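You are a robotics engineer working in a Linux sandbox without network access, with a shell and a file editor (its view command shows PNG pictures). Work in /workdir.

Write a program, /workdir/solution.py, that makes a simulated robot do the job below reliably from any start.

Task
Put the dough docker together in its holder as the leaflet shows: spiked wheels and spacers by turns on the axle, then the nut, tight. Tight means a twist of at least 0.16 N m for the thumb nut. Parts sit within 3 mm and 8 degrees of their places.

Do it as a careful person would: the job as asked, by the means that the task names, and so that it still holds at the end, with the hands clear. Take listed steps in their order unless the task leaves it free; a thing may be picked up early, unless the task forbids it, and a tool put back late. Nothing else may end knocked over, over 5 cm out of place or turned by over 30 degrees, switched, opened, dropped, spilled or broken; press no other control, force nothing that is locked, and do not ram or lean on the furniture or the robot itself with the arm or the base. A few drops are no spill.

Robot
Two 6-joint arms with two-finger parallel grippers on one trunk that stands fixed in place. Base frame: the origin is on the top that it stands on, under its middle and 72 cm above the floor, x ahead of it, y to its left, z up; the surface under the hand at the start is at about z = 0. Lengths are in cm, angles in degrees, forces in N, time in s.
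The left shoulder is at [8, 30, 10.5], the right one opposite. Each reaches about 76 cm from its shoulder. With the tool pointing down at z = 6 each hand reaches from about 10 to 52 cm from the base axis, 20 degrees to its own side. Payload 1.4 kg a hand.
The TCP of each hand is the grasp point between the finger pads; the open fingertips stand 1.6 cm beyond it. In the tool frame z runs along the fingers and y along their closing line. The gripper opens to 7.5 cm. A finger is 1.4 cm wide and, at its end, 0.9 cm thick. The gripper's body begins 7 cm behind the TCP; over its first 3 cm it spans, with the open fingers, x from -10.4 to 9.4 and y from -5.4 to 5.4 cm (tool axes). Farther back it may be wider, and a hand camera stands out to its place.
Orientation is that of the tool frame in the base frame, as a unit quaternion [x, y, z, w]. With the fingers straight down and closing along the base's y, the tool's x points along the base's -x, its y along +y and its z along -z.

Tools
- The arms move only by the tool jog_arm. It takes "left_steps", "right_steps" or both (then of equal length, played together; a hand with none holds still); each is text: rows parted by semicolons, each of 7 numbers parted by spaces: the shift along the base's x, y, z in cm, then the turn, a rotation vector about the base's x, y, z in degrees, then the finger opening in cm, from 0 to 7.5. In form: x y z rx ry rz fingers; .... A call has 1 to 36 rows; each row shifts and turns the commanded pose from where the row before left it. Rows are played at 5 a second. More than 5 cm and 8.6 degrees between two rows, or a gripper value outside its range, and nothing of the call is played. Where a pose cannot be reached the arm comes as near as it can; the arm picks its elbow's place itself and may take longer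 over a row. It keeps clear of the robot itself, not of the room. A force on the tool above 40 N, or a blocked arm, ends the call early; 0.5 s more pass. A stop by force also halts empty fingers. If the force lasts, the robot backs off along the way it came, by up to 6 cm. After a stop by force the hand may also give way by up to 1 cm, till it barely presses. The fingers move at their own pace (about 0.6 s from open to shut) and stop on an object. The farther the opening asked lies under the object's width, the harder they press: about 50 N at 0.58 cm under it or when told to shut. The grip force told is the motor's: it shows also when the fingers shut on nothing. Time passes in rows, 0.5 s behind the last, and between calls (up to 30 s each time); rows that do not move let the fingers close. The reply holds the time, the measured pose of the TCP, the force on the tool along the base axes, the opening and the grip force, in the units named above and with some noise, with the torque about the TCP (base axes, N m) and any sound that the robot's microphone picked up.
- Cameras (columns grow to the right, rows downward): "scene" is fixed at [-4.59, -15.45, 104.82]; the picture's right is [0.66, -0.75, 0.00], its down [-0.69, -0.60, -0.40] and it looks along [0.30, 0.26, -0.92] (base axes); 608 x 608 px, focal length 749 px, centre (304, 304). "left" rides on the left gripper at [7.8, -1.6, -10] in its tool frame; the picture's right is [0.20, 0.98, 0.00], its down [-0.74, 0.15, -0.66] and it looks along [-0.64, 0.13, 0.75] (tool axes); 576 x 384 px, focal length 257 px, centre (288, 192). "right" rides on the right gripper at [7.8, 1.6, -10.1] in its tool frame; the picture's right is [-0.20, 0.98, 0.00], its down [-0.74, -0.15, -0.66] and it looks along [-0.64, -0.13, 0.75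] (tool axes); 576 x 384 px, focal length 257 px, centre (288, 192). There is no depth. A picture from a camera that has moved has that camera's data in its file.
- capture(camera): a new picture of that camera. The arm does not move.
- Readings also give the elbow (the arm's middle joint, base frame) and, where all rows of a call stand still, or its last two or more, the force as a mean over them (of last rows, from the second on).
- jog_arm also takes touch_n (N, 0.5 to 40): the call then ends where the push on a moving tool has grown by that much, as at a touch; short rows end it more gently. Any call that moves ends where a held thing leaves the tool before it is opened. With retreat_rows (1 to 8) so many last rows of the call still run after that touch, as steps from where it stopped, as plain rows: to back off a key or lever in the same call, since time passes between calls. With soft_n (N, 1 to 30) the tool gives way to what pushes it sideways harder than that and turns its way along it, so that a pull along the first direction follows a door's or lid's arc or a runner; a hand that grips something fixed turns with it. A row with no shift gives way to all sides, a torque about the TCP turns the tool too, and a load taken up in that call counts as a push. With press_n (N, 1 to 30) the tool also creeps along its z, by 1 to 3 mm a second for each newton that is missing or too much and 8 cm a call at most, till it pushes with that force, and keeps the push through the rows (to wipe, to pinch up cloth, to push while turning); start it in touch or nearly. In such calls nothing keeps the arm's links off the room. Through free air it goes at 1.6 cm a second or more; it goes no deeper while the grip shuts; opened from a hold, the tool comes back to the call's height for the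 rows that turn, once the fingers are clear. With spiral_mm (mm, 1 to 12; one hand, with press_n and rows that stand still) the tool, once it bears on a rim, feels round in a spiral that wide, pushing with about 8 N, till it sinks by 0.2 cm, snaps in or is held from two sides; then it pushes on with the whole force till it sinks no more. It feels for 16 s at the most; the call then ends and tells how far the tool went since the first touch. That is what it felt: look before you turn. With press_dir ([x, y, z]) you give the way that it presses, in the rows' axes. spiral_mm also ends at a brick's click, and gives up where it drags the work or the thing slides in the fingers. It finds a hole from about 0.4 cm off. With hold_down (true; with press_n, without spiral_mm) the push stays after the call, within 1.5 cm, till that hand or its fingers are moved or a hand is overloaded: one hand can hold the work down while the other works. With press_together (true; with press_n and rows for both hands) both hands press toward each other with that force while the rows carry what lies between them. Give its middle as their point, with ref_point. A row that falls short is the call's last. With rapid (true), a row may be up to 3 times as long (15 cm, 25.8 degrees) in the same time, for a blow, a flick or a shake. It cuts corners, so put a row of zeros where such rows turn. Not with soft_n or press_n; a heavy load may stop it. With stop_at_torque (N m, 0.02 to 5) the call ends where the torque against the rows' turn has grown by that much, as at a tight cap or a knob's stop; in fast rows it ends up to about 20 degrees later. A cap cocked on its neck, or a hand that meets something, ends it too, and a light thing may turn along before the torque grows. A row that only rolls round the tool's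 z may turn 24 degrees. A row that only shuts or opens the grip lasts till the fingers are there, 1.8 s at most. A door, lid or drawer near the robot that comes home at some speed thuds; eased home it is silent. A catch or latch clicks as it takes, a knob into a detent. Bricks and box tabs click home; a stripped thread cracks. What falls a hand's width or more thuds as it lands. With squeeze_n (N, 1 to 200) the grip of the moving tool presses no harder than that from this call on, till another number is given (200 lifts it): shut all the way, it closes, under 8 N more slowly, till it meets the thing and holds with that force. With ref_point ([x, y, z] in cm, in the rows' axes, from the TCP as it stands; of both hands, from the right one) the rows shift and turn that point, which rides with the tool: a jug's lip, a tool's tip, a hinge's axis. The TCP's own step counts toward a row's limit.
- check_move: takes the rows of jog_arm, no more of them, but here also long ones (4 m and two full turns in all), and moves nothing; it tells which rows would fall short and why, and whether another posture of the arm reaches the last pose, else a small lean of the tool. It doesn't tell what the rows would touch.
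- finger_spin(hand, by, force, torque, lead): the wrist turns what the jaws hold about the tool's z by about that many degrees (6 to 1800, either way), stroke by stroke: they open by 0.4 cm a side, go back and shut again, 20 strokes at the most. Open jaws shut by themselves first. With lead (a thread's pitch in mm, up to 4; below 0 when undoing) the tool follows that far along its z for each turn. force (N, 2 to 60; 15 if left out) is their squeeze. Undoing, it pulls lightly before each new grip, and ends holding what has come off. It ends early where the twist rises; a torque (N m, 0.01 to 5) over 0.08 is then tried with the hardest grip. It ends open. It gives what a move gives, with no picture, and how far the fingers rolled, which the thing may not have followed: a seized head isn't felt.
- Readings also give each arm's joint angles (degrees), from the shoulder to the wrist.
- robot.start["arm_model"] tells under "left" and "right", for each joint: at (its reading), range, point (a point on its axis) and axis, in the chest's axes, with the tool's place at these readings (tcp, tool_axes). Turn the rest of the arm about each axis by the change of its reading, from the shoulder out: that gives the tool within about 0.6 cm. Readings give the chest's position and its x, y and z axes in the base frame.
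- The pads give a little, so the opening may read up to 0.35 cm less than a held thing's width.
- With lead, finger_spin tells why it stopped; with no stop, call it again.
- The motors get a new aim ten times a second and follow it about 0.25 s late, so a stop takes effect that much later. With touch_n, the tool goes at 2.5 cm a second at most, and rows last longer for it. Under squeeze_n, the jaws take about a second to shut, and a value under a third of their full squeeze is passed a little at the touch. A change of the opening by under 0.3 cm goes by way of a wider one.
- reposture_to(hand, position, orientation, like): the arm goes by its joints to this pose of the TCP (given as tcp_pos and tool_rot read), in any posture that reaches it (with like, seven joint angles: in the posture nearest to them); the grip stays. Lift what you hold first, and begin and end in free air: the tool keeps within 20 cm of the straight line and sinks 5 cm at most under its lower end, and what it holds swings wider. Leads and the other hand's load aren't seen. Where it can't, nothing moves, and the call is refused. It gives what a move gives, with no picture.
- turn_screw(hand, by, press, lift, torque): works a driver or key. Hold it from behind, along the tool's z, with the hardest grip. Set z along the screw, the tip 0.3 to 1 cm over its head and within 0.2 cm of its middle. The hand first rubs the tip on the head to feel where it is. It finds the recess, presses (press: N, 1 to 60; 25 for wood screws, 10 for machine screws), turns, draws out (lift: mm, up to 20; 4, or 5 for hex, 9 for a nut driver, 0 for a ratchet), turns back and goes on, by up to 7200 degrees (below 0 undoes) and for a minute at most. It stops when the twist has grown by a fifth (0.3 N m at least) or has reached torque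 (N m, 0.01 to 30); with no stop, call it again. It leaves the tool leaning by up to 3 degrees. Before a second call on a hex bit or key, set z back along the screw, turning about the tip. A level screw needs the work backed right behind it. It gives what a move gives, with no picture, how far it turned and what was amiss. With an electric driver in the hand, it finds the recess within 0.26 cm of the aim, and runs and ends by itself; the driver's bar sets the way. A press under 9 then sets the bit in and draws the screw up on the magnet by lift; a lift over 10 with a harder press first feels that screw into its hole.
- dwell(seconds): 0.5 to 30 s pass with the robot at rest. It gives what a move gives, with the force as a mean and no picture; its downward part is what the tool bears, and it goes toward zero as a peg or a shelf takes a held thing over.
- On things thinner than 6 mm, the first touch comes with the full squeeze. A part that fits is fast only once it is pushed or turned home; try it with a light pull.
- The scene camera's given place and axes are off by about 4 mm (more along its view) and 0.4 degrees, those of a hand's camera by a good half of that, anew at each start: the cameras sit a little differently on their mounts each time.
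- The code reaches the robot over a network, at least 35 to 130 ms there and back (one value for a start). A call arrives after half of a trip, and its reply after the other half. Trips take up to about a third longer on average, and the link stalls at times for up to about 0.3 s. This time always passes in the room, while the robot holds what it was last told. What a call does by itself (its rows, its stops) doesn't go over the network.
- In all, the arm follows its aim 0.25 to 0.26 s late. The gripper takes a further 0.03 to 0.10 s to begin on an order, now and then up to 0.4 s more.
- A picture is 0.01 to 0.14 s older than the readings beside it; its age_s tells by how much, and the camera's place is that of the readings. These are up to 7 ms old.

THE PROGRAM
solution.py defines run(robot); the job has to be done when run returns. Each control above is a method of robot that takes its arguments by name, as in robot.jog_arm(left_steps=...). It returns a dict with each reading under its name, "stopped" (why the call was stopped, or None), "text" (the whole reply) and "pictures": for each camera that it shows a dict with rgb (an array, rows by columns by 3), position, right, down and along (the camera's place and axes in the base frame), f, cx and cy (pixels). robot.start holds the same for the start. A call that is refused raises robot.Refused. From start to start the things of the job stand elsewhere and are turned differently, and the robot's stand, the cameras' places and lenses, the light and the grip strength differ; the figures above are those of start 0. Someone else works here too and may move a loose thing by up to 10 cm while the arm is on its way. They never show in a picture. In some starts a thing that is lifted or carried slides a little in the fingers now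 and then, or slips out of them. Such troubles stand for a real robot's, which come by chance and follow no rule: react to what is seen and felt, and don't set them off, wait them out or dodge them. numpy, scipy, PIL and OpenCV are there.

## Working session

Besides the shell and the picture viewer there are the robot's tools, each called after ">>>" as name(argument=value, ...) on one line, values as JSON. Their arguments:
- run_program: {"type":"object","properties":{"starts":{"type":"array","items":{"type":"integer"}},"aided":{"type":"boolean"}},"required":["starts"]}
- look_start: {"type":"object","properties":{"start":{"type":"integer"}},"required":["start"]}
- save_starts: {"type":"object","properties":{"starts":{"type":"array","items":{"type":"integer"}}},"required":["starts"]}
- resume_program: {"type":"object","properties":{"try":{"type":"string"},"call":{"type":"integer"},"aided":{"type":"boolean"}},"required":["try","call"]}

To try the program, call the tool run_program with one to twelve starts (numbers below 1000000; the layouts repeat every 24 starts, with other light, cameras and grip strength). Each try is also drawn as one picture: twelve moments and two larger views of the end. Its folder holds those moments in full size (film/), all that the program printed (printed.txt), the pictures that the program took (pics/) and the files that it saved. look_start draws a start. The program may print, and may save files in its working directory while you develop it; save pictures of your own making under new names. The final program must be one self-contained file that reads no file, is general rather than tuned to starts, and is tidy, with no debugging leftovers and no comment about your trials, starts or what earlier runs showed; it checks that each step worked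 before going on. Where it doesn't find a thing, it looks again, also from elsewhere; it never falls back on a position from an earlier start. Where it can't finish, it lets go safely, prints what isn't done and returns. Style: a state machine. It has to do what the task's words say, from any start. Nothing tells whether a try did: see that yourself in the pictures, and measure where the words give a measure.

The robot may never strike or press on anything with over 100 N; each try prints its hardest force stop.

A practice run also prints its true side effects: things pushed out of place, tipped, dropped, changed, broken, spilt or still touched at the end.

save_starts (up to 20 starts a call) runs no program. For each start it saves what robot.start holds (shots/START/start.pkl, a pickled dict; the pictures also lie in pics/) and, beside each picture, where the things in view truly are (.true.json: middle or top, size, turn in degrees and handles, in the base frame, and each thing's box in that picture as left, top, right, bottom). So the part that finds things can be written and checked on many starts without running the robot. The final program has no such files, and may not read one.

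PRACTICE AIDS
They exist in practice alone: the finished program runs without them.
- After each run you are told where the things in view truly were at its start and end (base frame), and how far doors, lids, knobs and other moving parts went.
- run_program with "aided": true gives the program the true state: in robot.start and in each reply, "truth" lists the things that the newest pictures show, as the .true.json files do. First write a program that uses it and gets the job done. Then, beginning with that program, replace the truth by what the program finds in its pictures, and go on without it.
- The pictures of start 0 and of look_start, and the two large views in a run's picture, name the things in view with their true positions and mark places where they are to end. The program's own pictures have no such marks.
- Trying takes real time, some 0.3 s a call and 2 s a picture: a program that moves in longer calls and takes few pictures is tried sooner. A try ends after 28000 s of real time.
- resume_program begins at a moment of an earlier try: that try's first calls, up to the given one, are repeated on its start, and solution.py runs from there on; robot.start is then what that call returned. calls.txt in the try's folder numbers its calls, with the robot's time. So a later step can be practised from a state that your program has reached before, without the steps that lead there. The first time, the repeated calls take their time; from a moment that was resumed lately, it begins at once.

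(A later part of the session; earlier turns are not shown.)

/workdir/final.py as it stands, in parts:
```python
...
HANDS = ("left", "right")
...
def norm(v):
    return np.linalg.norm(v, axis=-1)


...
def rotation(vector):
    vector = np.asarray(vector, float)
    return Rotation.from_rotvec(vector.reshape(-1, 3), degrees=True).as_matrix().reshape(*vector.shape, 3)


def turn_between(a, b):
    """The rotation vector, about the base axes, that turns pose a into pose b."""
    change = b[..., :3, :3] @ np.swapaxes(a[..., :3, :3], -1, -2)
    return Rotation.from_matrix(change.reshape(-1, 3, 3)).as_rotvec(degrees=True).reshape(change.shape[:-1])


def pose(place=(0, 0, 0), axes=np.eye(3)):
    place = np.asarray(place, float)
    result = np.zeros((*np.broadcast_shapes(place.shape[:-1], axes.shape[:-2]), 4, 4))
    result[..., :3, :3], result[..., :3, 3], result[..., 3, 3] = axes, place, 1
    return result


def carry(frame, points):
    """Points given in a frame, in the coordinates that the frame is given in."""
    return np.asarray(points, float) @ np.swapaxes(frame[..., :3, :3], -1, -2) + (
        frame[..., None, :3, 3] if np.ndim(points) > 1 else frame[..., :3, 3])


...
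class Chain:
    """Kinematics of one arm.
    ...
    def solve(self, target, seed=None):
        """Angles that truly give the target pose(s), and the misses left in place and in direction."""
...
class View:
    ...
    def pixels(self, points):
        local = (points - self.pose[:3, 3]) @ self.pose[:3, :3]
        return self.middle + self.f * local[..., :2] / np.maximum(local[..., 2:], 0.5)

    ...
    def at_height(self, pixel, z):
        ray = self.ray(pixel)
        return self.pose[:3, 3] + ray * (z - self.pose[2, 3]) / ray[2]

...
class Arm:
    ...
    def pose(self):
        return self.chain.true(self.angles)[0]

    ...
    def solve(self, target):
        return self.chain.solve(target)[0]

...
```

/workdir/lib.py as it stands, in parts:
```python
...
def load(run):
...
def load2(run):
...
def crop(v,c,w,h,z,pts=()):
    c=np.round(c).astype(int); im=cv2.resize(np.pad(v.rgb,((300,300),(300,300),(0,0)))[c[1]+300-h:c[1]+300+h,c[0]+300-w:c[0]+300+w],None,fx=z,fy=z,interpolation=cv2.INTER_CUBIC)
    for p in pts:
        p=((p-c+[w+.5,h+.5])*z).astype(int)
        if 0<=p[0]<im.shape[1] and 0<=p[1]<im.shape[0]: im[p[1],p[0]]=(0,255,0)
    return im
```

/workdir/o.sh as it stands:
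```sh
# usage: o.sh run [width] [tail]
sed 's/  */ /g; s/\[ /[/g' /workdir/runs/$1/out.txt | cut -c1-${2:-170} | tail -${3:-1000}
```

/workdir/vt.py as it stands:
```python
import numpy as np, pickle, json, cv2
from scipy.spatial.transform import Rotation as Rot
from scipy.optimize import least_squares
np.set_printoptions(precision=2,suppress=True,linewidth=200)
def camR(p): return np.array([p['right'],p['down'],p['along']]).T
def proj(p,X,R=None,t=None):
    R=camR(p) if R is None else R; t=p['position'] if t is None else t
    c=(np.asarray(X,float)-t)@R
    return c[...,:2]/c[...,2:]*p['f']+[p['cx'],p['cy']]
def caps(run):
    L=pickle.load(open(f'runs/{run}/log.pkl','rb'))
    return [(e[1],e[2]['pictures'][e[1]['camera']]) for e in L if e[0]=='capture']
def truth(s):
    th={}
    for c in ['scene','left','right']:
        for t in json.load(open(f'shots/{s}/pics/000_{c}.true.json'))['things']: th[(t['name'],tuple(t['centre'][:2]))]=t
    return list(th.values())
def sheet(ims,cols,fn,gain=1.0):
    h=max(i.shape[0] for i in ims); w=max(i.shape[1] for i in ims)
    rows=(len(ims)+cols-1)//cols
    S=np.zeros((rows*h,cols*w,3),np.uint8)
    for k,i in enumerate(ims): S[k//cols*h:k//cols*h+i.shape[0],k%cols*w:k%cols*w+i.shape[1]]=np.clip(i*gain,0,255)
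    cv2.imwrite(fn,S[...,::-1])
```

```bash
cd /workdir; sh o.sh 040_start64 190 > /tmp/a; for n in $(grep -n "^grasp:\|^thread:" /tmp/a | cut -d: -f1); do sed -n "$((n-11)),$((n+4))p" /tmp/a; echo .....; done;  sh o.sh 040_start79 190 > /tmp/b; n=$(grep -n "^grasp:" /tmp/b | cut -d: -f1); sed -n "$((n-11)),$((n+12))p" /tmp/b
```

```text
== CHOOSE 2
plan [15.17 8.69 0.71] left -57.0 20 True merit 2.60 spare 1.50 seen 1
== GRASP 2
 [117 left [] ]
 located 0.91 True [1.38 0.3 ]
 [119 left [] ]
 located 0.90 True [-1.55 -0.14]
 settle [-0.1 0.03 -0.14] [0.35 0.91 -0.17] [-0.69 1.8 -1.55 -0.7 -1.32 -1.65]
 down [-0.2 -0.13 -0.08] [-0.43 1.09 -0.68] [-0.4, -0.8, 4.2]
 [122 left [] ]
 bore fit 0.66 [2.24 0.66] 5.74
grasp: the wheel is not well between the fingers
== RECOVER 2
 [125 left [] ]
== LOOK_ROUND 2
 [127 scene [] ]
.....
 located 0.90 True [-0.67 -0.29]
 settle [-0.26 -0.6 -0.41] [0.37 1.97 -0.32] [1.8 1.8 -1.8 -0.86 -1.8 0.54]
 settle [-0.2 -0.3 -0.12] [-0.01 0.32 -0.16] [1.8 1.8 -1.59 -1.02 -1.63 0.94]
 settle [0.01 0.07 -0.03] [0.24 0.02 0.12] [1.66 1.8 -1.6 -0.95 -1.42 0.69]
 down [0.03 0.1 -0.11] [0.14 0.15 -0.06] [0.2, 0.2, 5.6]
 [137 left [] ]
 bore fit 0.94 [2.12 -0.64] 5.71
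 held [-0.04 0.09 0.64] yaw 0.0 [-0.02 0.02 -0.11]
== THREAD 2
 entry -100.0
STOP left ['heard: thud', 'stopped in row 18 (left hand): the held thing left the tool; the commanded pose is now the measured one']
thread: the left arm was stopped: stopped in row 18 (left hand): the held thing left the tool; the commanded pose is now the measured one
== RECOVER 2
== VERIFY 2
 [142 left [] ]
 share 0.03
.....
 [147 left [] ]
 located 0.91 True [0.34 -0.53]
 [149 left [] ]
 located 0.91 True [-0.66 0.57]
 settle [0.16 0.24 -0.54] [0.7 0.51 0.12] [-1.35 1.8 -0.25 -1.8 -0.69 -1.39]
 settle [0.01 0.17 0.02] [0.26 0.51 -0.09] [-1.55 1.66 -0.65 -1.19 -1.06 -1.64]
 settle [-0.12 -0.12 -0.13] [0.1 0.09 -0.17] [-0.98 1.8 -0.62 -1.57 -0.84 -1.23]
 settle [-0.02 0.08 0.11] [0.01 0.04 0.09] [-1.2 1.4 -0.69 -1.12 -0.88 -1.29]
 down [-0.01 -0. -0.06] [0.05 0.05 0.09] [-1.1, 0.3, 6.3]
 [155 left [] ]
 bore fit 0.76 [1.94 -0.42] 5.74
grasp: the wheel is not well between the fingers
== RECOVER 2
 [158 left [] ]
== LOOK_ROUND 2
 [160 scene [] ]
.....
== GRASP 6
 [281 left [] ]
 located 0.90 True [0.67 -0.75]
 [283 left [] ]
 located 0.87 True [-0.3 0.75]
 settle [-0.42 -0.34 0.14] [-0.73 0.12 -1.32] [1.13 1.25 -1.5 0.05 0.97 -0.03]
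 settle [0.06 -0.14 0.11] [-0.37 0.15 -0.68] [0.61 1.58 -1.8 0.29 0.74 -0.7 ]
 settle [-0.03 -0.01 0.04] [-0.13 0.19 -0.21] [0.6 1.42 -1.77 0.36 0.65 -0.63]
 down [-0.13 0.03 -0.06] [-0.09 0.11 -0.41] [1.3, -1.2, 7.6]
 [288 left [] ]
 bore fit 0.66 [-1.82 0.48] 5.72
grasp: the wheel is not well between the fingers
== RECOVER 6
 [291 left [] ]
== LOOK_ROUND 6
 [293 scene [] ]
.....
plan [28.69 -0.29 0.63] right 0.0 25 True merit 1.90 spare 0.80 seen 1
== GRASP 1
 [85 right [] ]
 located 0.91 True [-0.94 -0.05]
 [87 right [] ]
 located 0.91 True [1.34 0.62]
 settle [0.15 0.05 0.05] [0.23 -0.15 -0.18] [0.31 0.74 0.59 -0.71 0.43 0.5 ]
 settle [0.06 -0.1 0.1 ] [0.06 -0.12 0.08] [0.21 0.5 0.78 -0.75 0.44 0.22]
 settle [0.1 0.36 0.39] [0.44 -0.26 0.04] [0.44 0.85 -0.24 -0.28 0.43 0.46]
 settle [-0.11 0. -0.08] [-0.09 -0.15 -0.33] [0.61 0.8 0.32 -0.46 0.75 0.95]
 down [0.06 -0.07 -0.07] [0.28 -0.24 -0. ] [0.3, -1.1, 2.0]
grasp: the fingers close to 0.02 cm on the spacer
== RECOVER 1
 [95 right [] ]
== LOOK_ROUND 1
 [97 scene [] ]
 marks [('wheel', 11, array([16.86, 7.77])), ('wheel', 9, array([21.74, 21.39])), ('wheel', 10, array([36.95, 30.73])), ('wheel', 17, array([45.67, 16.38])), ('nut', 21, array([41.6, -3.7]))
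== CHOOSE 1
plan [21.68 -0.55 0.61] left -60.0 20 True merit 2.60 spare 1.50 seen 1
== GRASP 1
 [100 left [] ]
 located 0.91 True [0.45 -0.46]
 [102 left [] ]
 located 0.90 True [-0.69 -0.63]
```

```bash
cd /workdir; sed -n "$((n+1))p" /dev/null; grep -n "^ marks" /tmp/b | head -2; grep "marks" runs/040_start79/out.txt | sed 's/array//g; s/  */ /g'; grep -n "settle\|==\|STOP\|anchor\|^plan" /tmp/a | head -75 | cut -c1-150; python - <<'E'
from lib import *
import vt
V=load2('040_start64'); ims=[]
for t in (122,137,155,288):
    v=V[t]; c=v.pixels(carry(v.tool,np.array([-.1,0,.6]))); ims.append(crop(v,c,80,60,3))
V=load2('040_start79')
for t in (85,87,95):
    v=V[t]; c=v.pixels(np.array([28.69,-.29,.6])); ims.append(crop(v,c,120,90,2))
vt.sheet(ims,4,'v/a.png',1.3)
E
```

```text
78: marks [('wheel', 11, array([16.86, 7.77])), ('wheel', 9, array([21.74, 21.39])), ('wheel', 10, array([36.95, 30.73])), ('wheel', 17, array([45.67, 16.38])), ('nut', 21, array([41.6, -3.7]))
 marks [('wheel', 11, ([16.86, 7.77])), ('wheel', 9, ([21.74, 21.39])), ('wheel', 10, ([36.95, 30.73])), ('wheel', 17, ([45.67, 16.38])), ('nut', 21, ([41.6, -3.7])), ('spacer', 19, ([30.25, -5.01])), ('spacer', 13, ([21.68, -0.55])), ('spacer', 8, ([ 17.84, -16.31])), ('spacer', 0, ([38.3 , -0.41]))]
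1:== SURVEY 0
30:== CHOOSE 0
31:plan [27.17 9.81 0.7 ] left -95.0 30 True merit 1.78 spare 0.68 seen 1
32:== GRASP 0
37: settle [-0. 0.01 -0.19] [1.16 0.46 0.29] [1.54 1.8 -1.36 -0.38 0.98 0.3 ]
43:== THREAD 0
49: settle [0.22 0.17 0.19] [-0.07 -0.13 -0.01] [0.76 0.71 -1.35 -0.36 0.39 -0.5 ]
50: settle [0.13 0.06 0.19] [0.32 0. 0.05] [0.83 1.16 -1.8 0.33 0.56 -0.46]
51: settle [0.14 -0. -0.26] [0.35 0.3 0.11] [0.64 1.25 -1.59 -0.01 0.39 -0.48]
52: settle [0.03 -0.14 -0.31] [0.28 0.43 0.01] [0.72 1.35 -1.57 -0.12 0.25 -0.35]
57: settle [0.08 0.02 -0.38] [0.61 0.06 -0.08] [0.73 1.23 -1.37 -0.19 0.51 -0.59]
58: settle [0.04 -0.09 -0.16] [0.35 0.28 0.08] [0.74 1.33 -1.76 0.06 0.44 -0.42]
59: settle [0.03 -0.15 -0.3 ] [0.23 0.24 0.1 ] [0.81 1.24 -1.49 -0.3 0.45 -0.26]
60: settle [0.13 0.02 -0.48] [0.65 0.05 -0.1 ] [0.72 1.18 -1. -0.59 0.62 -0.64]
66: settle [-0.06 -0.05 -0.15] [0.51 0.39 0.06] [0.76 1.34 -1.66 0.16 0.36 -0.4 ]
67: settle [0.12 0.03 -0.13] [0.46 -0.2 -0.01] [0.74 1.06 -1.52 -0.02 0.71 -0.66]
68: settle [0.06 -0.19 -0.16] [0.01 0.53 0.02] [0.58 1.39 -1.8 -0.04 0.11 -0.48]
69: settle [0.12 -0.08 -0.44] [0.31 0.12 -0.1 ] [0.55 1.13 -1.1 -0.67 0.25 -0.73]
71:== LOWER 0
73:== VERIFY 0
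76:== CHOOSE 1
77:plan [12.59 -5.75 0.62] right 70.0 20 True merit 2.60 spare 1.50 seen 1
78:== GRASP 1
83: settle [-0.1 0.46 -0.02] [0.4 -0.04 0.01] [0.67 1.11 0.18 -1.05 0.95 0.92]
84: settle [0.09 0.11 0.06] [0.21 0.06 0.05] [0.31 0.96 0.16 -0.91 0.74 0.56]
85: settle [-0.04 -0.06 -0.01] [0.01 -0.03 -0.11] [0.48 0.77 0.39 -0.89 0.92 0.83]
90:== THREAD 1
96: settle [-0.15 -0.13 0.22] [0.43 -0.03 0.15] [0.32 -0.61 0.51 -0.88 0.61 0.56]
97: settle [-0.02 -0.15 0.19] [0.11 -0.25 -0.02] [0.35 -0.8 0.56 -0.79 0.87 0.58]
98: settle [-0.06 -0.02 0.04] [-0.04 0.13 -0.2 ] [0.38 -0.61 0.38 -0.62 0.79 0.84]
100:== LOWER 1
102:== VERIFY 1
105:== CHOOSE 2
106:plan [15.17 8.69 0.71] left -57.0 20 True merit 2.60 spare 1.50 seen 1
107:== GRASP 2
112: settle [-0.1 0.03 -0.14] [0.35 0.91 -0.17] [-0.69 1.8 -1.55 -0.7 -1.32 -1.65]
117:== RECOVER 2
119:== LOOK_ROUND 2
122:== CHOOSE 2
123:plan [22.99 18.3 0.7 ] left -10.0 20 True merit 2.60 spare 1.50 seen 1
124:== GRASP 2
129: settle [-0.26 -0.6 -0.41] [0.37 1.97 -0.32] [1.8 1.8 -1.8 -0.86 -1.8 0.54]
130: settle [-0.2 -0.3 -0.12] [-0.01 0.32 -0.16] [1.8 1.8 -1.59 -1.02 -1.63 0.94]
131: settle [0.01 0.07 -0.03] [0.24 0.02 0.12] [1.66 1.8 -1.6 -0.95 -1.42 0.69]
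136:== THREAD 2
138:STOP left ['heard: thud', 'stopped in row 18 (left hand): the held thing left the tool; the commanded pose is now the measured one']
140:== RECOVER 2
141:== VERIFY 2
145:== LOOK_ROUND 2
148:== CHOOSE 2
149:plan [15.42 8.83 0.71] left -27.0 20 True merit 2.60 spare 1.50 seen 1
150:== GRASP 2
155: settle [0.16 0.24 -0.54] [0.7 0.51 0.12] [-1.35 1.8 -0.25 -1.8 -0.69 -1.39]
156: settle [0.01 0.17 0.02] [0.26 0.51 -0.09] [-1.55 1.66 -0.65 -1.19 -1.06 -1.64]
157: settle [-0.12 -0.12 -0.13] [0.1 0.09 -0.17] [-0.98 1.8 -0.62 -1.57 -0.84 -1.23]
158: settle [-0.02 0.08 0.11] [0.01 0.04 0.09] [-1.2 1.4 -0.69 -1.12 -0.88 -1.29]
163:== RECOVER 2
165:== LOOK_ROUND 2
168:== CHOOSE 2
169:plan [38.38 14.76 0.7 ] left -15.0 30 True merit 2.60 spare 1.50 seen 1
170:== GRASP 2
175: settle [-0.66 -0.48 0.1 ] [-0.22 0.85 -0.59] [1.15 1.5 -1.79 1.16 -1.17 0.17]
176: settle [-0.29 -0.17 -0.26] [0.03 0.47 0.02] [1.21 1.72 -1.31 0.65 -0.98 0.42]
177: settle [-0.11 0.02 0.04] [-0.08 0.24 0.12] [1.01 1.52 -1.45 1. -1.12 0.4 ]
183:== THREAD 2
189: settle [0.48 -0.35 0.5 ] [-1.16 -0.9 -0.21] [0.52 1.29 -1.8 -0.07 -1.28 -0.35]
190: settle [0.23 -0.01 0.34] [-0.39 -0.14 0.23] [0.31 1.37 -1.8 0.52 -1.36 -0.18]
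191: settle [0.1 0. -0.11] [0.11 -0. -0.06] [0.33 1.45 -1.64 0.28 -1.34 -0.35]
192: settle [0.03 -0.07 -0.02] [0.06 0.28 0.17] [0.32 1.66 -1.8 0.55 -1.45 -0.08]
197: settle [-0.14 -0.05 -0.23] [0.45 0.36 0.01] [0.54 1.66 -1.75 0.71 -1.36 0.04]
198: settle [0.26 -0.11 -0.17] [0.17 0.18 -0.25] [0.04 1.8 -1.8 0.44 -1.76 -0.59]
199: settle [-0.01 -0. -0.34] [0.69 0.11 0.13] [0.42 1.76 -1.61 0.55 -1.21 -0.21]
205: settle [0.04 -0.02 -0.39] [0.51 0.24 -0.08] [0.29 1.68 -1.23 0.27 -1.38 -0.43]
207:== LOWER 2
209:== VERIFY 2
```

View /workdir/v/a.png

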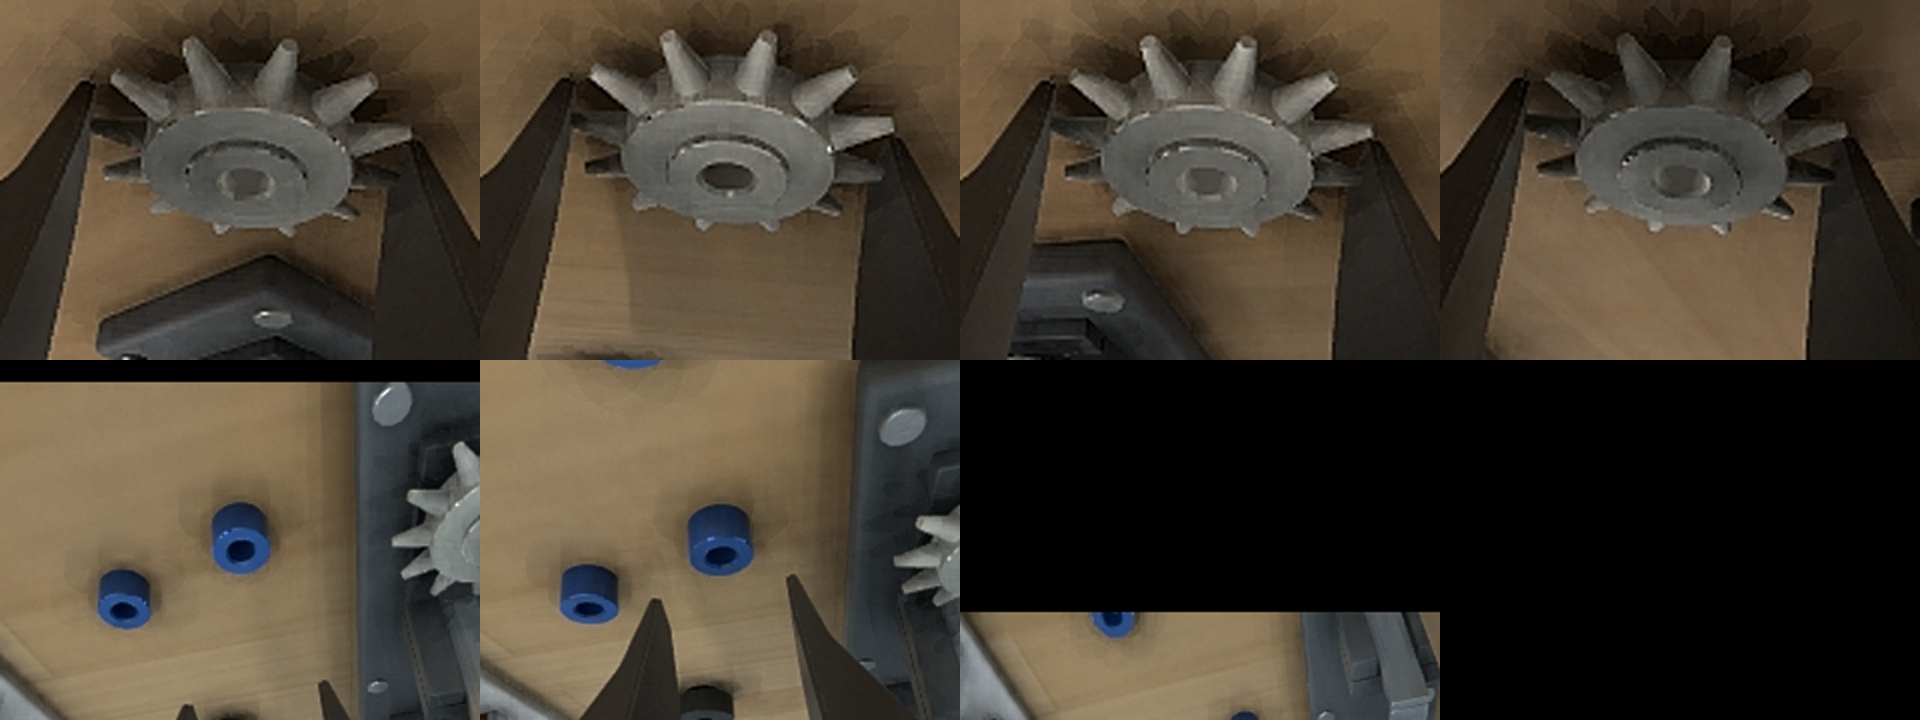

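```bash
cd /workdir; cat > t18.py <<'E'
from lib import *
run,h,N=sys.argv[1],sys.argv[2],int(sys.argv[3])
L=pickle.load(open(f'runs/{run}/log.pkl','rb')); st=L[0][1]
chest=pose(st['chest position'],np.array(st['chest axes']).T); C=Chain(st['arm_model'][h],chest)
P=lambda r: pose(r[h+'_tcp_pos'],Rotation.from_quat(r[h+'_tool_rot']).as_matrix())
cmd=P(st); n=0
for e in L[1:]:
    if e[0]=='jog_arm' and h+'_steps' in e[1]:
        rows=np.array([r.split() for r in e[1][h+'_steps'].split(';')],float)
        for r in rows: cmd=pose(cmd[:3,3]+r[:3],rotation(r[3:6])@cmd[:3,:3])
        m=P(e[2]); q=np.array(e[2][h+'_joint angles'])[C.joints]
        extra=[l[:100] for l in e[2]['text'].split('\n') if not l.startswith(("time", "left_", "right_", "chest", "left joints", "right joints"))]
        qa=C.solve(cmd,q)[0]
        print(len(rows),m[:3,3],'cmd-meas',(cmd-m)[:3,3],turn_between(m,cmd),'q',q.round(0),'lag',qa-q,extra or '')
        if e[2]['stopped']: cmd=m
        n+=1
        if n>=N: break
E
python t18.py 040_start64 left 22 | sed 's/  */ /g'; echo; python t18.py 040_start68 left 18 | sed 's/  */ /g'
```

```text
17 [36.7 56. 21.59] cmd-meas [-0.85 2.42 -0.74] [1.18 0.35 3.99] q [-40. 15. 68. 68. 90. 2.] lag [-2.67 1.07 0.6 -2.25 1.68 0.57] 
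15 [29.53 28.34 21.54] cmd-meas [-0.34 -0.01 -0.05] [-0.39 0.26 -0.48] q [ 2. -14. 96. 78. 80. -26.] lag [-0.27 -0.52 0.43 0.35 -0.58 -0.61] 
11 [37.78 17.89 20.69] cmd-meas [-0.04 -0.28 -0.16] [-0.2 0.61 -0.7 ] q [ 15. 12. 72. 85. 66. -59.] lag [ 0.37 0.67 -0.44 0.47 -0.38 -0.27] 
10 [33.53 9.99 20.65] cmd-meas [-0.45 -0.1 0.16] [-0.48 -0.01 -0.59] q [ 30. 10. 76. 86. 62. -88.] lag [ 0.35 -1.1 1.09 -0.5 -0.38 -0.1 ] 
13 [20.56 14.94 21.21] cmd-meas [-0.18 0.15 0.02] [ 0.08 -0.25 0.57] q [ 42. -22. 103. 76. 82. -13.] lag [ 0.4 -0.59 0.29 0.09 0.68 0.86] 
12 [12.9 7.1 21.05] cmd-meas [ 0.06 -0.07 0.18] [ 0.33 -0.45 0.23] q [ 78. -9. 93. 85. 109. 54.] lag [ 0.3 0.46 -0.81 0.64 0.6 0.46] 
13 [14.79 7.2 21.03] cmd-meas [-0.04 -0.08 0.08] [-0.92 0.01 -0.43] q [ 66. -14. 97. 74. 81. -17.] lag [-0.16 -0.62 0.44 -0.63 -0.65 -0.37] 
8 [22.69 4.85 20.96] cmd-meas [ 0.48 -0.24 0.12] [-0.31 -0.51 0.99] q [56. -5. 91. 68. 91. 4.] lag [-0.24 0.55 -0.5 -0.54 0.58 0.62] 
7 [23.25 4.88 21.13] cmd-meas [-0.02 -0.02 -0.11] [ 0.14 0.39 -0.52] q [ 52. -4. 90. 70. 77. -22.] lag [-0.2 0.33 -0.21 0.24 -0.54 -0.44] 
11 [21.64 4.14 20.91] cmd-meas [-0.1 0.14 -0.29] [0.9 0.08 0.34] q [ 62. -2. 87. 74. 104. 32.] lag [0.28 0.23 0.27 0.34 0.48 0.5 ] 
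20 [37.32 55.73 20.8 ] cmd-meas [-0.82 2.41 -0.34] [1.77 0.19 3.08] q [-40. 17. 67. 69. 88. -0.] lag [-2.59 1.02 -0.27 -1.77 1.64 -0.23] 
32 [27.61 11.23 8.62] cmd-meas [-0.17 -0.31 -0.32] [-0.26 0.35 -0.16] q [ 32. -5. 119. 52. 62. -60.] lag [ 0.47 0.26 0.57 -0.99 -0.36 0.52] 
6 [27.28 10.42 3.95] cmd-meas [-0.07 0.02 -0.43] [0.57 0.02 0.36] q [ 33. -1. 127. 40. 60. -60.] lag [ 0.45 0.44 0.49 -0.9 0.64 0.76] 
3 [27.34 10.34 1.62] cmd-meas [-0.14 0.07 -0.57] [0.96 0.26 0.27] q [ 33. 2. 130. 35. 61. -60.] lag [ 0.4 0.75 0.49 -0.78 0.8 0.58] 
3 [27.36 10.33 1.59] cmd-meas [-0.08 0.03 -0.71] [ 0.6 -0.3 0.13] q [ 33. 2. 130. 35. 61. -59.] lag [ 0.4 0.63 1.03 -1.83 0.69 0.39] 
2 [27.24 10.32 1.57] cmd-meas [ 0.04 0.04 -0.69] [ 0.43 -0.53 -0.14] q [ 33. 2. 130. 35. 61. -59.] lag [ 0.3 0.63 0.93 -1.83 0.69 -0.01] 
27 [22.87 3.08 19.05] cmd-meas [-0.16 0.07 0.25] [-0.84 -0.88 0.46] q [58. -4. 95. 62. 91. 6.] lag [ 0.48 -1.28 0.94 -0.79 0.66 0.67] 
6 [22.96 3.19 19.04] cmd-meas [-0.13 0.04 0.38] [-0.48 -0.92 0.41] q [58. -5. 96. 61. 91. 5.] lag [ 0.5 -0.82 0.1 -0.12 0.85 0.69] 
6 [22.95 3.26 19.48] cmd-meas [-0.03 0. 0.26] [-0.59 -0.69 0.66] q [58. -5. 95. 62. 91. 5.] lag [ 0.28 -0.71 0.32 -0.47 0.7 0.67] 
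6 [23.06 3.39 19.53] cmd-meas [-0.08 -0.1 0.21] [-0.72 -0.65 0.55] q [57. -5. 95. 62. 91. 5.] lag [ 0.42 -0.61 0.33 -0.59 0.52 0.81] 
6 [23. 3.26 19.57] cmd-meas [-0.03 -0.01 0.17] [-0.46 -0.88 0.57] q [57. -5. 95. 62. 91. 5.] lag [ 0.41 -0.71 0.54 -0.66 0.8 0.56] 
6 [23.03 3.36 19.35] cmd-meas [-0.05 -0.06 0.31] [-0.68 -0.82 0.64] q [57. -5. 96. 62. 91. 5.] lag [ 0.42 -0.69 0.1 -0.4 0.72 0.74] 

16 [35.91 58.02 21.03] cmd-meas [-0.19 0.28 0.47] [ 0.75 -0.79 0.58] q [-43. 16. 68. 66. 92. 2.] lag [-0.36 -0.88 0.35 -0.68 0.21 0.16] 
15 [30.01 27.98 21.51] cmd-meas [-0.5 -0.25 0.02] [-0.21 0.47 -0.77] q [ 2. -13. 95. 78. 80. -26.] lag [ 0.49 -0.54 0.19 0.77 -0.29 -0.05] 
10 [37.96 17.93 21.67] cmd-meas [-0.03 -0.23 0.01] [-0.13 0.51 -0.58] q [ 17. 10. 73. 82. 70. -57.] lag [ 0.28 0.63 -0.97 0.81 -0.25 -0.21] 
10 [34.03 9.98 21.97] cmd-meas [-0.63 0.1 0.2 ] [ 0.03 0.11 -0.83] q [ 31. 9. 73. 86. 66. -86.] lag [ 0.4 -1.51 1.27 -0.1 -0.05 -0.15] 
14 [19.91 14.6 21.91] cmd-meas [-0. 0.02 0.04] [-0.08 -0.25 0.53] q [ 47. -25. 104. 74. 87. -8.] lag [ 0.35 -0.2 0.02 -0.07 0.61 0.8 ] 
12 [13.69 5.63 22.31] cmd-meas [ 0.01 -0.04 0.19] [ 0.37 -0.31 0.11] q [ 78. -9. 90. 83. 111. 55.] lag [ 0.37 0.67 -0.99 0.91 0.53 0.51] 
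13 [14.63 5.55 22.27] cmd-meas [-0.02 -0.06 0.16] [-0.47 -0.07 -0.24] q [ 69. -14. 95. 72. 84. -14.] lag [ 0.1 -0.21 -0.05 -0.19 -0.2 -0.11] 
8 [22.06 8.23 22.33] cmd-meas [ 0.18 -0.04 0.1 ] [-0.41 -0.74 0.66] q [ 54. -15. 97. 68. 90. -1.] lag [ 0.18 -0.18 0.16 -0.61 0.82 0.64] 
7 [21.18 7.61 22.21] cmd-meas [-0.12 0.06 0.19] [0.4 0.02 0.39] q [ 61. -13. 95. 71. 105. 27.] lag [ 0.43 0.32 -0.86 0.98 0.45 0.67] 
17 [23.89 8.51 21.94] cmd-meas [-0.34 0.21 -0.22] [ 0.51 0.89 -0.33] q [ 43. -3. 85. 86. 64. -70.] lag [ 0.14 -0.72 1.11 -0.1 -0.19 0.17] 
29 [35.94 58.51 22.06] cmd-meas [0.14 0.65 0.22] [ 0.71 -0.5 0.88] q [-42. 15. 69. 65. 93. 1.] lag [-0.36 0.55 -0.95 -0.41 0.4 0.31] 
22 [25.2 18.75 9.46] cmd-meas [-0.05 0.11 -0.17] [ 0.24 0.1 -0.04] q [ 32. -22. 129. 51. 96. 14.] lag [ 0.03 -0. 0.28 -0.15 0.12 -0.09] 
7 [25.26 18.77 4.49] cmd-meas [-0.21 0.16 -0.27] [0.5 0.13 0.4 ] q [ 32. -19. 139. 39. 95. 13.] lag [ 0.32 -0.07 0.56 -0.05 0.63 0.51] 
6 [25.09 18.95 4.49] cmd-meas [-0.1 0.03 -0.29] [ 0.27 -0.2 0.19] q [ 32. -19. 139. 40. 96. 13.] lag [ 0.4 0.09 0.59 -0.58 0.5 0.54] 
3 [25.08 18.82 2.21] cmd-meas [-0.11 0.07 -0.41] [ 0.27 -0.32 0.32] q [ 32. -17. 143. 33. 96. 13.] lag [ 0.33 0.09 0.87 -0.97 0.57 0.46] 
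2 [25.12 18.89 2.1 ] cmd-meas [-0.15 -0. -0.3 ] [ 0.12 -0.07 0.05] q [ 32. -17. 143. 33. 96. 14.] lag [ 0.43 0.09 0.67 -0.57 0.27 0.36] 
25 [22.82 6.78 19.7 ] cmd-meas [-0.1 -0.03 0.24] [-0.31 -0.7 0.28] q [54. -5. 93. 71. 88. -6.] lag [ 0.6 -0.5 0.01 -0.17 0.73 0.65] 
6 [22.86 6.88 19.81] cmd-meas [-0.18 -0.12 0.25] [-0.3 -0.8 0.32] q [54. -5. 93. 71. 88. -6.] lag [ 0.85 -0.54 -0.01 -0.17 0.83 0.89] 
```

```bash
cd /workdir; cat > t19.py <<'E'
from lib import *
for d in sorted(glob.glob('runs/040_*')+glob.glob('runs/030_*')+glob.glob('runs/039_*')):
    L=pickle.load(open(d+'/log.pkl','rb')); st=L[0][1]; out=[]
    for h in HANDS:
        P=lambda r: pose(r[h+'_tcp_pos'],Rotation.from_quat(r[h+'_tool_rot']).as_matrix())
        cmd=P(st); o=[]
        for e in L[1:]:
            if e[0]=='jog_arm' and h+'_steps' in e[1]:
                rows=np.array([r.split() for r in e[1][h+'_steps'].split(';')],float)
                for r in rows: cmd=pose(cmd[:3,3]+r[:3],rotation(r[3:6])@cmd[:3,:3])
                m=P(e[2])
                if abs(m[1,3])>52 and len(o)<2: o.append('%s %s %s F%s'%(m[:3,3].round(1),(cmd-m)[:3,3].round(1),turn_between(m,cmd).round(0),e[2][h+'_wrist_force']))
                if e[2]['stopped']: cmd=m
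        out.append(o[-1])
    print(d[5:],*out,sep=' | ')
E
python t19.py | sed 's/  */ /g'; python - <<'E'
from lib import *
import vt
ims=[]
for r in ('040_start64','040_start65','040_start68'):
    V=load2(r); v=[v for v in V.values() if v.camera=='scene'][0]; ims.append(v.rgb)
vt.sheet(ims,3,'v/a.png',1.4)
E
```

```text
030_start28 | [36. 57.5 21.4] [0.2 0.2 0. ] [ 0. -0. -0.] F[-2.8, -3.3, -3.4] | [ 35.7 -57.8 21. ] [-0. 0. 0.5] [-1. -1. 0.] F[1.3, 0.8, 0.0]
030_start31 | [36.5 58.3 21.9] [0.3 0.5 0.1] [ 0. -1. -0.] F[-2.1, -2.6, -2.7] | [ 35.8 -57.8 20.6] [ 0.1 -0.1 0.7] [-1. -1. 0.] F[3.9, -2.5, 3.8]
030_start32 | [36.1 57.8 21.5] [ 0. 0.2 -0.1] [-0. 0. -0.] F[-4.6, -6.4, -6.5] | [ 36. -58.6 22.4] [-0. 0. 0.3] [-0. -1. 0.] F[2.9, -1.0, 2.2]
030_start33 | [36. 57.5 21.3] [-0. 0.2 -0.3] [-1. 0. -0.] F[-3.0, -2.5, -1.9] | [ 35.8 -58.2 22. ] [-0.1 -0. 0.4] [-0. -1. 0.] F[1.9, -0.6, -1.1]
030_start34 | [35.8 58.7 21.7] [ 0.3 0.3 -0.2] [-0. -0. -0.] F[-2.8, -2.4, -3.6] | [ 36.3 -58.1 22.2] [-0. -0.1 0.5] [-1. -1. 0.] F[4.1, -2.2, 2.8]
030_start35 | [36.1 57. 21.4] [-0.1 0.2 -0.1] [-0. 0. -0.] F[-5.8, -5.1, -6.7] | [ 35.7 -58.1 21.9] [-0.1 -0.2 0.4] [-0. -1. -0.] F[6.1, -5.2, 5.1]
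030_start37 | [35. 57.9 21.4] [ 0.4 0.4 -0.1] [-0. -1. -0.] F[-2.4, -3.5, -3.5] | [ 36. -58.2 22.2] [-0.2 -0.1 0.4] [-1. -1. -1.] F[4.5, -5.7, 4.3]
030_start38 | [37.8 56.2 21.3] [-0.6 1.9 -0.1] [1. 0. 3.] F[-0.9, -9.4, 1.1] | [ 36.4 -58.3 22.2] [ 0.3 -0.4 0.1] [-0. -0. -0.] F[-5.7, 5.3, -5.6]
039_start55 | [36.2 58.6 22.1] [ 0.2 0.4 -0.1] [ 0. -1. -0.] F[-3.1, -3.8, -5.1] | [ 35.8 -58. 21.9] [-0.1 -0.3 -0.5] [-0. 0. -1.] F[0.8, -0.3, 2.8]
039_start62 | [37. 56. 21.2] [-0.7 2.5 -0.7] [2. 0. 4.] F[2.7, -10.8, 4.1] | [ 35.8 -58.1 21.1] [-0.1 -0.2 0.4] [-1. -1. -1.] F[0.7, 0.2, -0.5]
039_start68 | [36.6 58.9 21.6] [-0.1 0.1 -0.1] [-0. 0. -0.] F[-5.3, -5.4, -6.4] | [ 35.8 -58. 21.1] [ 0.1 -0.4 -0.2] [-0. 0. -1.] F[-3.1, 4.8, -2.5]
039_start73 | [36.8 58. 22.3] [ 0.2 0.3 -0.1] [-0. -0. -1.] F[-0.2, -1.8, 0.3] | [ 35.8 -58. 21.6] [-0.1 -0.3 -0.1] [-0. -0. -0.] F[-3.5, 4.0, -3.2]
039_start74 | [36.6 58. 22.1] [-0. -0. -0.1] [-1. 0. -0.] F[-4.9, -6.8, -5.9] | [ 35.5 -57.8 21.6] [ 0.2 -0.5 -0.1] [-0. -0. -1.] F[2.3, -1.5, 3.3]
039_start79 | [35.7 58.4 21.6] [0.4 0.5 0.3] [ 1. -0. 1.] F[-2.0, -2.5, -1.2] | [ 36. -58. 21.5] [-0.3 -0.3 -0.1] [-0. -0. -1.] F[1.9, -1.3, 4.3]
039_start80 | [36.2 57.6 21.8] [ 0. 0.1 -0.2] [-0. 0. -0.] F[-2.6, -3.2, -3.1] | [ 35.9 -58.2 21.2] [-0.2 -0.1 0.5] [-1. -0. -1.] F[5.3, -4.4, 4.8]
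039_start83 | [35.6 57.1 21. ] [ 0. 0. -0.] [-0. 0. -0.] F[0.0, -0.9, -0.5] | [ 35.7 -57.9 21.4] [ 0. -0.4 0.2] [-1. -1. -1.] F[3.7, -2.9, 3.7]
040_start55 | [36.1 58.5 22. ] [ 0.3 0.3 -0.1] [ 0. -1. -0.] F[-2.0, -2.3, -2.0] | [ 36.4 -57.7 21.2] [-0.1 0. 0.5] [-1. -1. 0.] F[3.3, -3.4, 3.1]
040_start64 | [37.3 55.7 20.8] [-0.8 2.4 -0.3] [2. 0. 3.] F[1.2, -9.1, 2.0] | [ 36.1 -58.8 22. ] [ 0.3 -0. 0.1] [ 0. -0. 0.] F[-1.5, 2.2, -2.0]
040_start65 | [37.2 57.8 21.8] [-1.5 2. -0.1] [1. 0. 6.] F[7.4, -3.2, 5.3] | [ 36.5 -57.5 21.2] [-0. -0.3 -0. ] [ 0. -0. 0.] F[1.5, -0.7, 1.5]
040_start66 | [36.1 57.4 21.3] [0.2 0.2 0. ] [-0. -0. -0.] F[-2.8, -5.5, -3.3] | [ 35.8 -58.7 22.4] [-0. 0. 0.6] [-1. -1. 0.] F[-0.3, 1.1, -1.6]
040_start67 | [37.5 56.6 22.4] [-1. 2.5 -0.5] [2. 1. 5.] F[2.2, -8.6, 3.1] | [ 35.5 -56.9 20.4] [ 0.2 -0. 0.3] [-0. -1. 0.] F[1.2, -0.1, 1.0]
040_start68 | [35.9 58.5 22.1] [0.1 0.6 0.2] [ 1. -1. 1.] F[-3.0, -3.1, -3.1] | [ 36.2 -57.1 21.1] [-0.1 0. 0.4] [-0. -1. 0.] F[0.5, 0.7, -1.2]
040_start69 | [36.3 58.1 21.8] [-0. 0.2 -0.1] [-1. 0. -0.] F[-2.2, -1.7, -1.0] | [ 35.8 -59.1 22.2] [-0.2 0.1 0.5] [-1. -1. 0.] F[3.7, -2.0, 1.3]
040_start79 | [36.1 58.4 21.6] [0.3 0.4 0.3] [ 0. -0. 1.] F[-3.6, -3.1, -2.8] | [ 36.3 -57.9 21.2] [-0.3 0.1 0.4] [-1. -1. 0.] F[0.0, 0.9, -0.7]
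```

View /workdir/v/a.png

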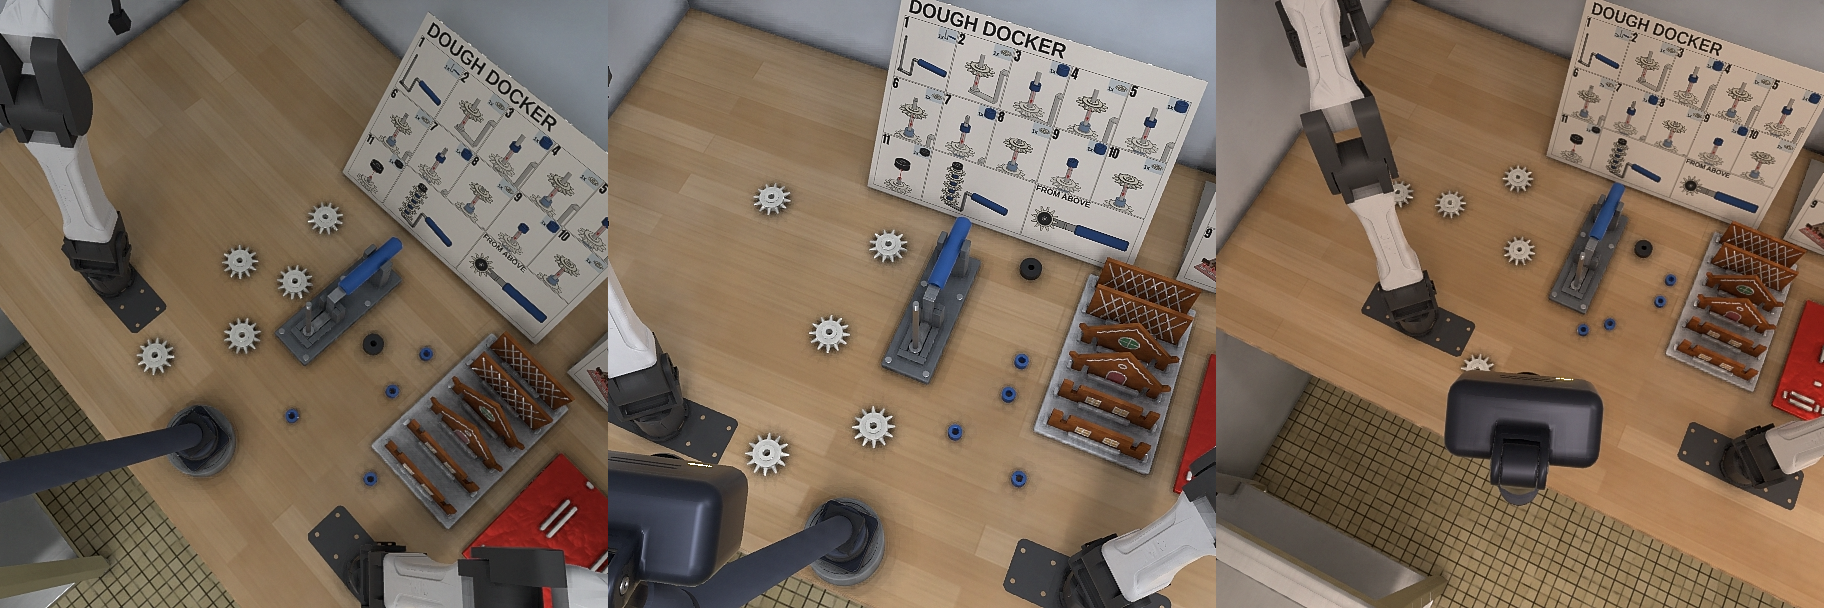

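```bash
cd /workdir; cat > t20.py <<'E'
from lib import *
import itertools
for d in sorted(itertools.chain(*[glob.glob(f'runs/{r}_*') for r in sys.argv[1:]])):
    try: L=pickle.load(open(d+'/log.pkl','rb'))
    except Exception: continue
    st=L[0][1]; chest=pose(st['chest position'],np.array(st['chest axes']).T)
    for h in HANDS:
        C=Chain(st['arm_model'][h],chest)
        P=lambda r: pose(r[h+'_tcp_pos'],Rotation.from_quat(r[h+'_tool_rot']).as_matrix())
        cmd=P(st); lags=[]; park=0; odd=[]
        for i,e in enumerate(L[1:]):
            if e[0]=='reposture_to' and e[1]['hand']==h: cmd=pose(e[1]['position'],Rotation.from_quat(e[1]['orientation']).as_matrix())
            if e[0]=='jog_arm' and h+'_steps' in e[1]:
                rows=np.array([r.split() for r in e[1][h+'_steps'].split(';')],float)
                for r in rows: cmd=pose(cmd[:3,3]+r[:3],rotation(r[3:6])@cmd[:3,:3])
                m=P(e[2]); q=np.array(e[2][h+'_joint angles'])[C.joints]
                if e[2]['stopped'] or 'out of reach' in e[2]['text']: cmd=m; continue
                dv=(cmd-m)[:3,3]; tv=turn_between(m,cmd)
                lags.append((norm(dv),norm(tv)))
                if norm(dv)>1.15 or norm(tv)>3.0:
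                    if abs(m[1,3])>52: park+=1
                    elif not (abs(m[2,3]-15.8)<1.2 and e[2][h+'_grip_width']<3.3): odd.append('      %.0f %s rows %d %s %s F%s w%.1f'%(e[2]['time'],m[:3,3].round(1),len(rows),dv.round(1),tv.round(0),e[2][h+'_wrist_force'],e[2][h+'_grip_width']))
        print(d[5:],h,'median',np.median(lags,0),'last',np.array(lags[-2]),'park',park,'odd',len(odd))
        for o in odd[:4]: print(o)
E
python t20.py 040 030 029 | sed 's/  */ /g'; python - <<'E'
from lib import *
V=load2('040_start65'); v=[v for v in V.values() if v.camera=='scene'][0]
for p in ((2,84),(80,5),(250,45),(590,165)): print(v.at_height(np.array(p,float),0))
V=load2('040_start68'); v=[v for v in V.values() if v.camera=='scene'][0]
for p in ((2,280),(80,130)): print(v.at_height(np.array(p,float),0))
E
```

```text
029_start0 left median [0.36 0.93] last [ 6.01 13.22] park 9 odd 0
029_start0 right median [0.27 0.79] last [0.29 2.4 ] park 0 odd 0
029_start1 left median [0.33 0.83] last [0.41 0.25] park 0 odd 0
029_start1 right median [0.36 0.89] last [0.17 1.17] park 0 odd 0
029_start14 left median [0.36 0.85] last [ 5.39 11.76] park 10 odd 2
 1068 [33.2 3.3 10.5] rows 30 [-2.4 5.8 -3.5] [ 0. -4. 12.] F[1.0, 1.1, 12.9] w3.3
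 1072 [33.2 3.3 10.5] rows 2 [-2.4 5.8 -3.5] [ 0. -4. 12.] F[0.4, 1.9, 12.3] w3.3
029_start14 right median [0.65 1.07] last [0.14 1.49] park 0 odd 15
 762 [15.1 -3.1 3. ] rows 18 [-0.3 -0.6 -1.2] [-0. -0. -0.] F[1.2, -0.1, 1.8] w1.7
 763 [15.1 -3.1 2.9] rows 2 [-0.2 -0.6 -1.2] [-0. -0. -0.] F[0.4, -1.6, 1.3] w3.4
 775 [ 16.5 -16.7 10.1] rows 22 [-0.1 -0.5 -1.1] [0. 0. 0.] F[0.1, -0.1, 4.4] w3.4
 779 [ 16.3 -16.8 5. ] rows 7 [-0.2 -0.5 -1.2] [-1. -0. -0.] F[0.9, -0.3, 1.0] w3.4
029_start15 left median [0.26 0.76] last [0.17 0.34] park 0 odd 0
029_start15 right median [0.4 0.83] last [0.35 1.58] park 0 odd 0
029_start16 left median [0.38 0.77] last [ 5.5 10.84] park 10 odd 0
029_start16 right median [0.43 0.84] last [0.41 1.66] park 0 odd 0
029_start2 left median [0.38 1.02] last [0.26 0.38] park 0 odd 0
029_start2 right median [0.44 0.87] last [0.42 2.6 ] park 0 odd 0
029_start20 left median [0.21 0.7 ] last [0.25 1.04] park 0 odd 0
029_start20 right median [0.39 0.97] last [0.14 0.18] park 0 odd 0
029_start6 left median [0.33 1.01] last [ 5.63 11.93] park 8 odd 0
029_start6 right median [0.4 0.72] last [0.48 1.89] park 0 odd 0
030_start28 left median [0.25 0.76] last [0.28 0.24] park 0 odd 0
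030_start28 right median [0.4 0.98] last [0.35 1.8 ] park 0 odd 0
030_start31 left median [0.29 0.76] last [0.46 0.03] park 0 odd 0
030_start31 right median [0.42 0.83] last [0.16 2.63] park 0 odd 0
030_start32 left median [0.32 0.7 ] last [0.34 0.3 ] park 0 odd 0
030_start32 right median [0.42 0.91] last [0.42 1.43] park 0 odd 1
 308 [15.7 21.7 6.1] rows 6 [-0.3 0.2 -1.3] [-0. -0. -1.] F[0.5, 0.3, 0.8] w7.2
030_start33 left median [0.31 0.72] last [0.19 0.1 ] park 0 odd 0
030_start33 right median [0.46 1.01] last [0. 0.14] park 0 odd 0
030_start34 left median [0.3 0.87] last [0.29 1.01] park 0 odd 0
030_start34 right median [0.49 0.87] last [0.15 0.46] park 0 odd 0
030_start35 left median [0.24 0.75] last [0.11 0.25] park 0 odd 0
030_start35 right median [0.47 0.93] last [0.36 1.26] park 0 odd 0
030_start37 left median [0.31 0.84] last [0.24 0.16] park 0 odd 0
030_start37 right median [0.39 0.81] last [0.48 1.53] park 0 odd 0
030_start38 left median [0.44 0.93] last [2.46 4.77] park 8 odd 0
030_start38 right median [0.38 0.82] last [0.18 1.66] park 0 odd 0
040_start55 left median [0.26 0.74] last [0.12 0.14] park 0 odd 0
040_start55 right median [0.45 0.76] last [0.03 0.11] park 0 odd 0
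040_start64 left median [0.41 0.76] last [0.95 1.79] park 10 odd 0
040_start64 right median [0.53 0.9 ] last [0.36 1.94] park 0 odd 1
 685 [ 1.7 15.2 2.8] rows 3 [ 0.4 -0.3 -1.1] [-1. -1. -0.] F[-0.7, 2.4, 2.6] w7.2
040_start65 left median [0.43 0.93] last [4.26 8.71] park 9 odd 0
040_start65 right median [0.39 0.81] last [0.43 1.69] park 0 odd 0
040_start66 left median [0.28 0.81] last [0.42 1.45] park 0 odd 0
040_start66 right median [0.52 1.22] last [0.3 1. ] park 0 odd 0
040_start67 left median [0.38 0.87] last [2.6 5.33] park 7 odd 0
040_start67 right median [0.32 0.87] last [0.31 1.41] park 0 odd 0
040_start68 left median [0.23 0.7 ] last [0.23 0.87] park 0 odd 0
040_start68 right median [0.4 0.91] last [0.23 0.3 ] park 0 odd 0
040_start69 left median [0.3 0.75] last [0.3 0.2] park 0 odd 1
 460 [37. -6.6 2.6] rows 3 [-0.3 0.2 -1.2] [ 1. 0. -0.] F[-0.1, 0.1, 1.0] w3.4
040_start69 right median [0.36 1.09] last [0.36 1.9 ] park 0 odd 1
 991 [27.3 8. 17.2] rows 5 [ 0.1 -0.1 -0.3] [-1. 0. -3.] F[-0.7, -5.5, 0.0] w3.0
040_start79 left median [0.27 0.92] last [0.48 0.31] park 0 odd 0
040_start79 right median [0.43 0.78] last [0.38 1.36] park 0 odd 0
[55.36 68.77 -0.  ]
[76.53 65.67  0.  ]
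[79.3  33.63  0.  ]
[ 76.44 -26.99   0.  ]
[-2.28 66.51  0.  ]
[31.24 70.6   0.  ]
```

```bash
cd /workdir; grep -h "bore fit" runs/0[234]*/out.txt | awk '{w=$NF; k=(w>4.9)?"wheel":(w>2.5&&w<3.4)?"nut":(w>1.4&&w<2.1)?"spacer":"other"; b=int($3*20)/20; c[k" "b]++} END{for(i in c) print i, c[i]}' | sort -k1,1 -k2,2n | awk '{printf "%s %s:%s  ", ($1!=p?"\n"$1:""), $2,$3; p=$1}'; echo; for d in runs/0[34]*/ runs/02[6-9]*/; do grep -B1 -E "bore fit 0\.([0-7]|8[0-2])" $d/out.txt 2>/dev/null | grep -v "^--" | sed 's/  */ /g' | paste - - | sed "s|^|$(basename $d) |" | cut -c1-190; done | head -60
```

```text
nut 0.85:4   0.9:61   0.95:105  
other 0.8:1   0.85:1   0.9:2  
spacer 0.6:1   0.65:1   0.7:1   0.75:1   0.8:11   0.85:67   0.9:311   0.95:171  
wheel 0.65:2   0.75:2   0.8:3   0.85:24   0.9:365   0.95:358  
031_start43  tip fit 0.90 [0. 0.06]	 bore fit 0.79 [0.82 0.12] 1.7
040_start64  [122 left [] ]	 bore fit 0.66 [2.24 0.66] 5.74
040_start64  [155 left [] ]	 bore fit 0.76 [ 1.94 -0.42] 5.74
040_start64  [288 left [] ]	 bore fit 0.66 [-1.82 0.48] 5.72
029_start6  [252 left [] ]	 bore fit 0.80 [-2.7 0.64] 5.55
```

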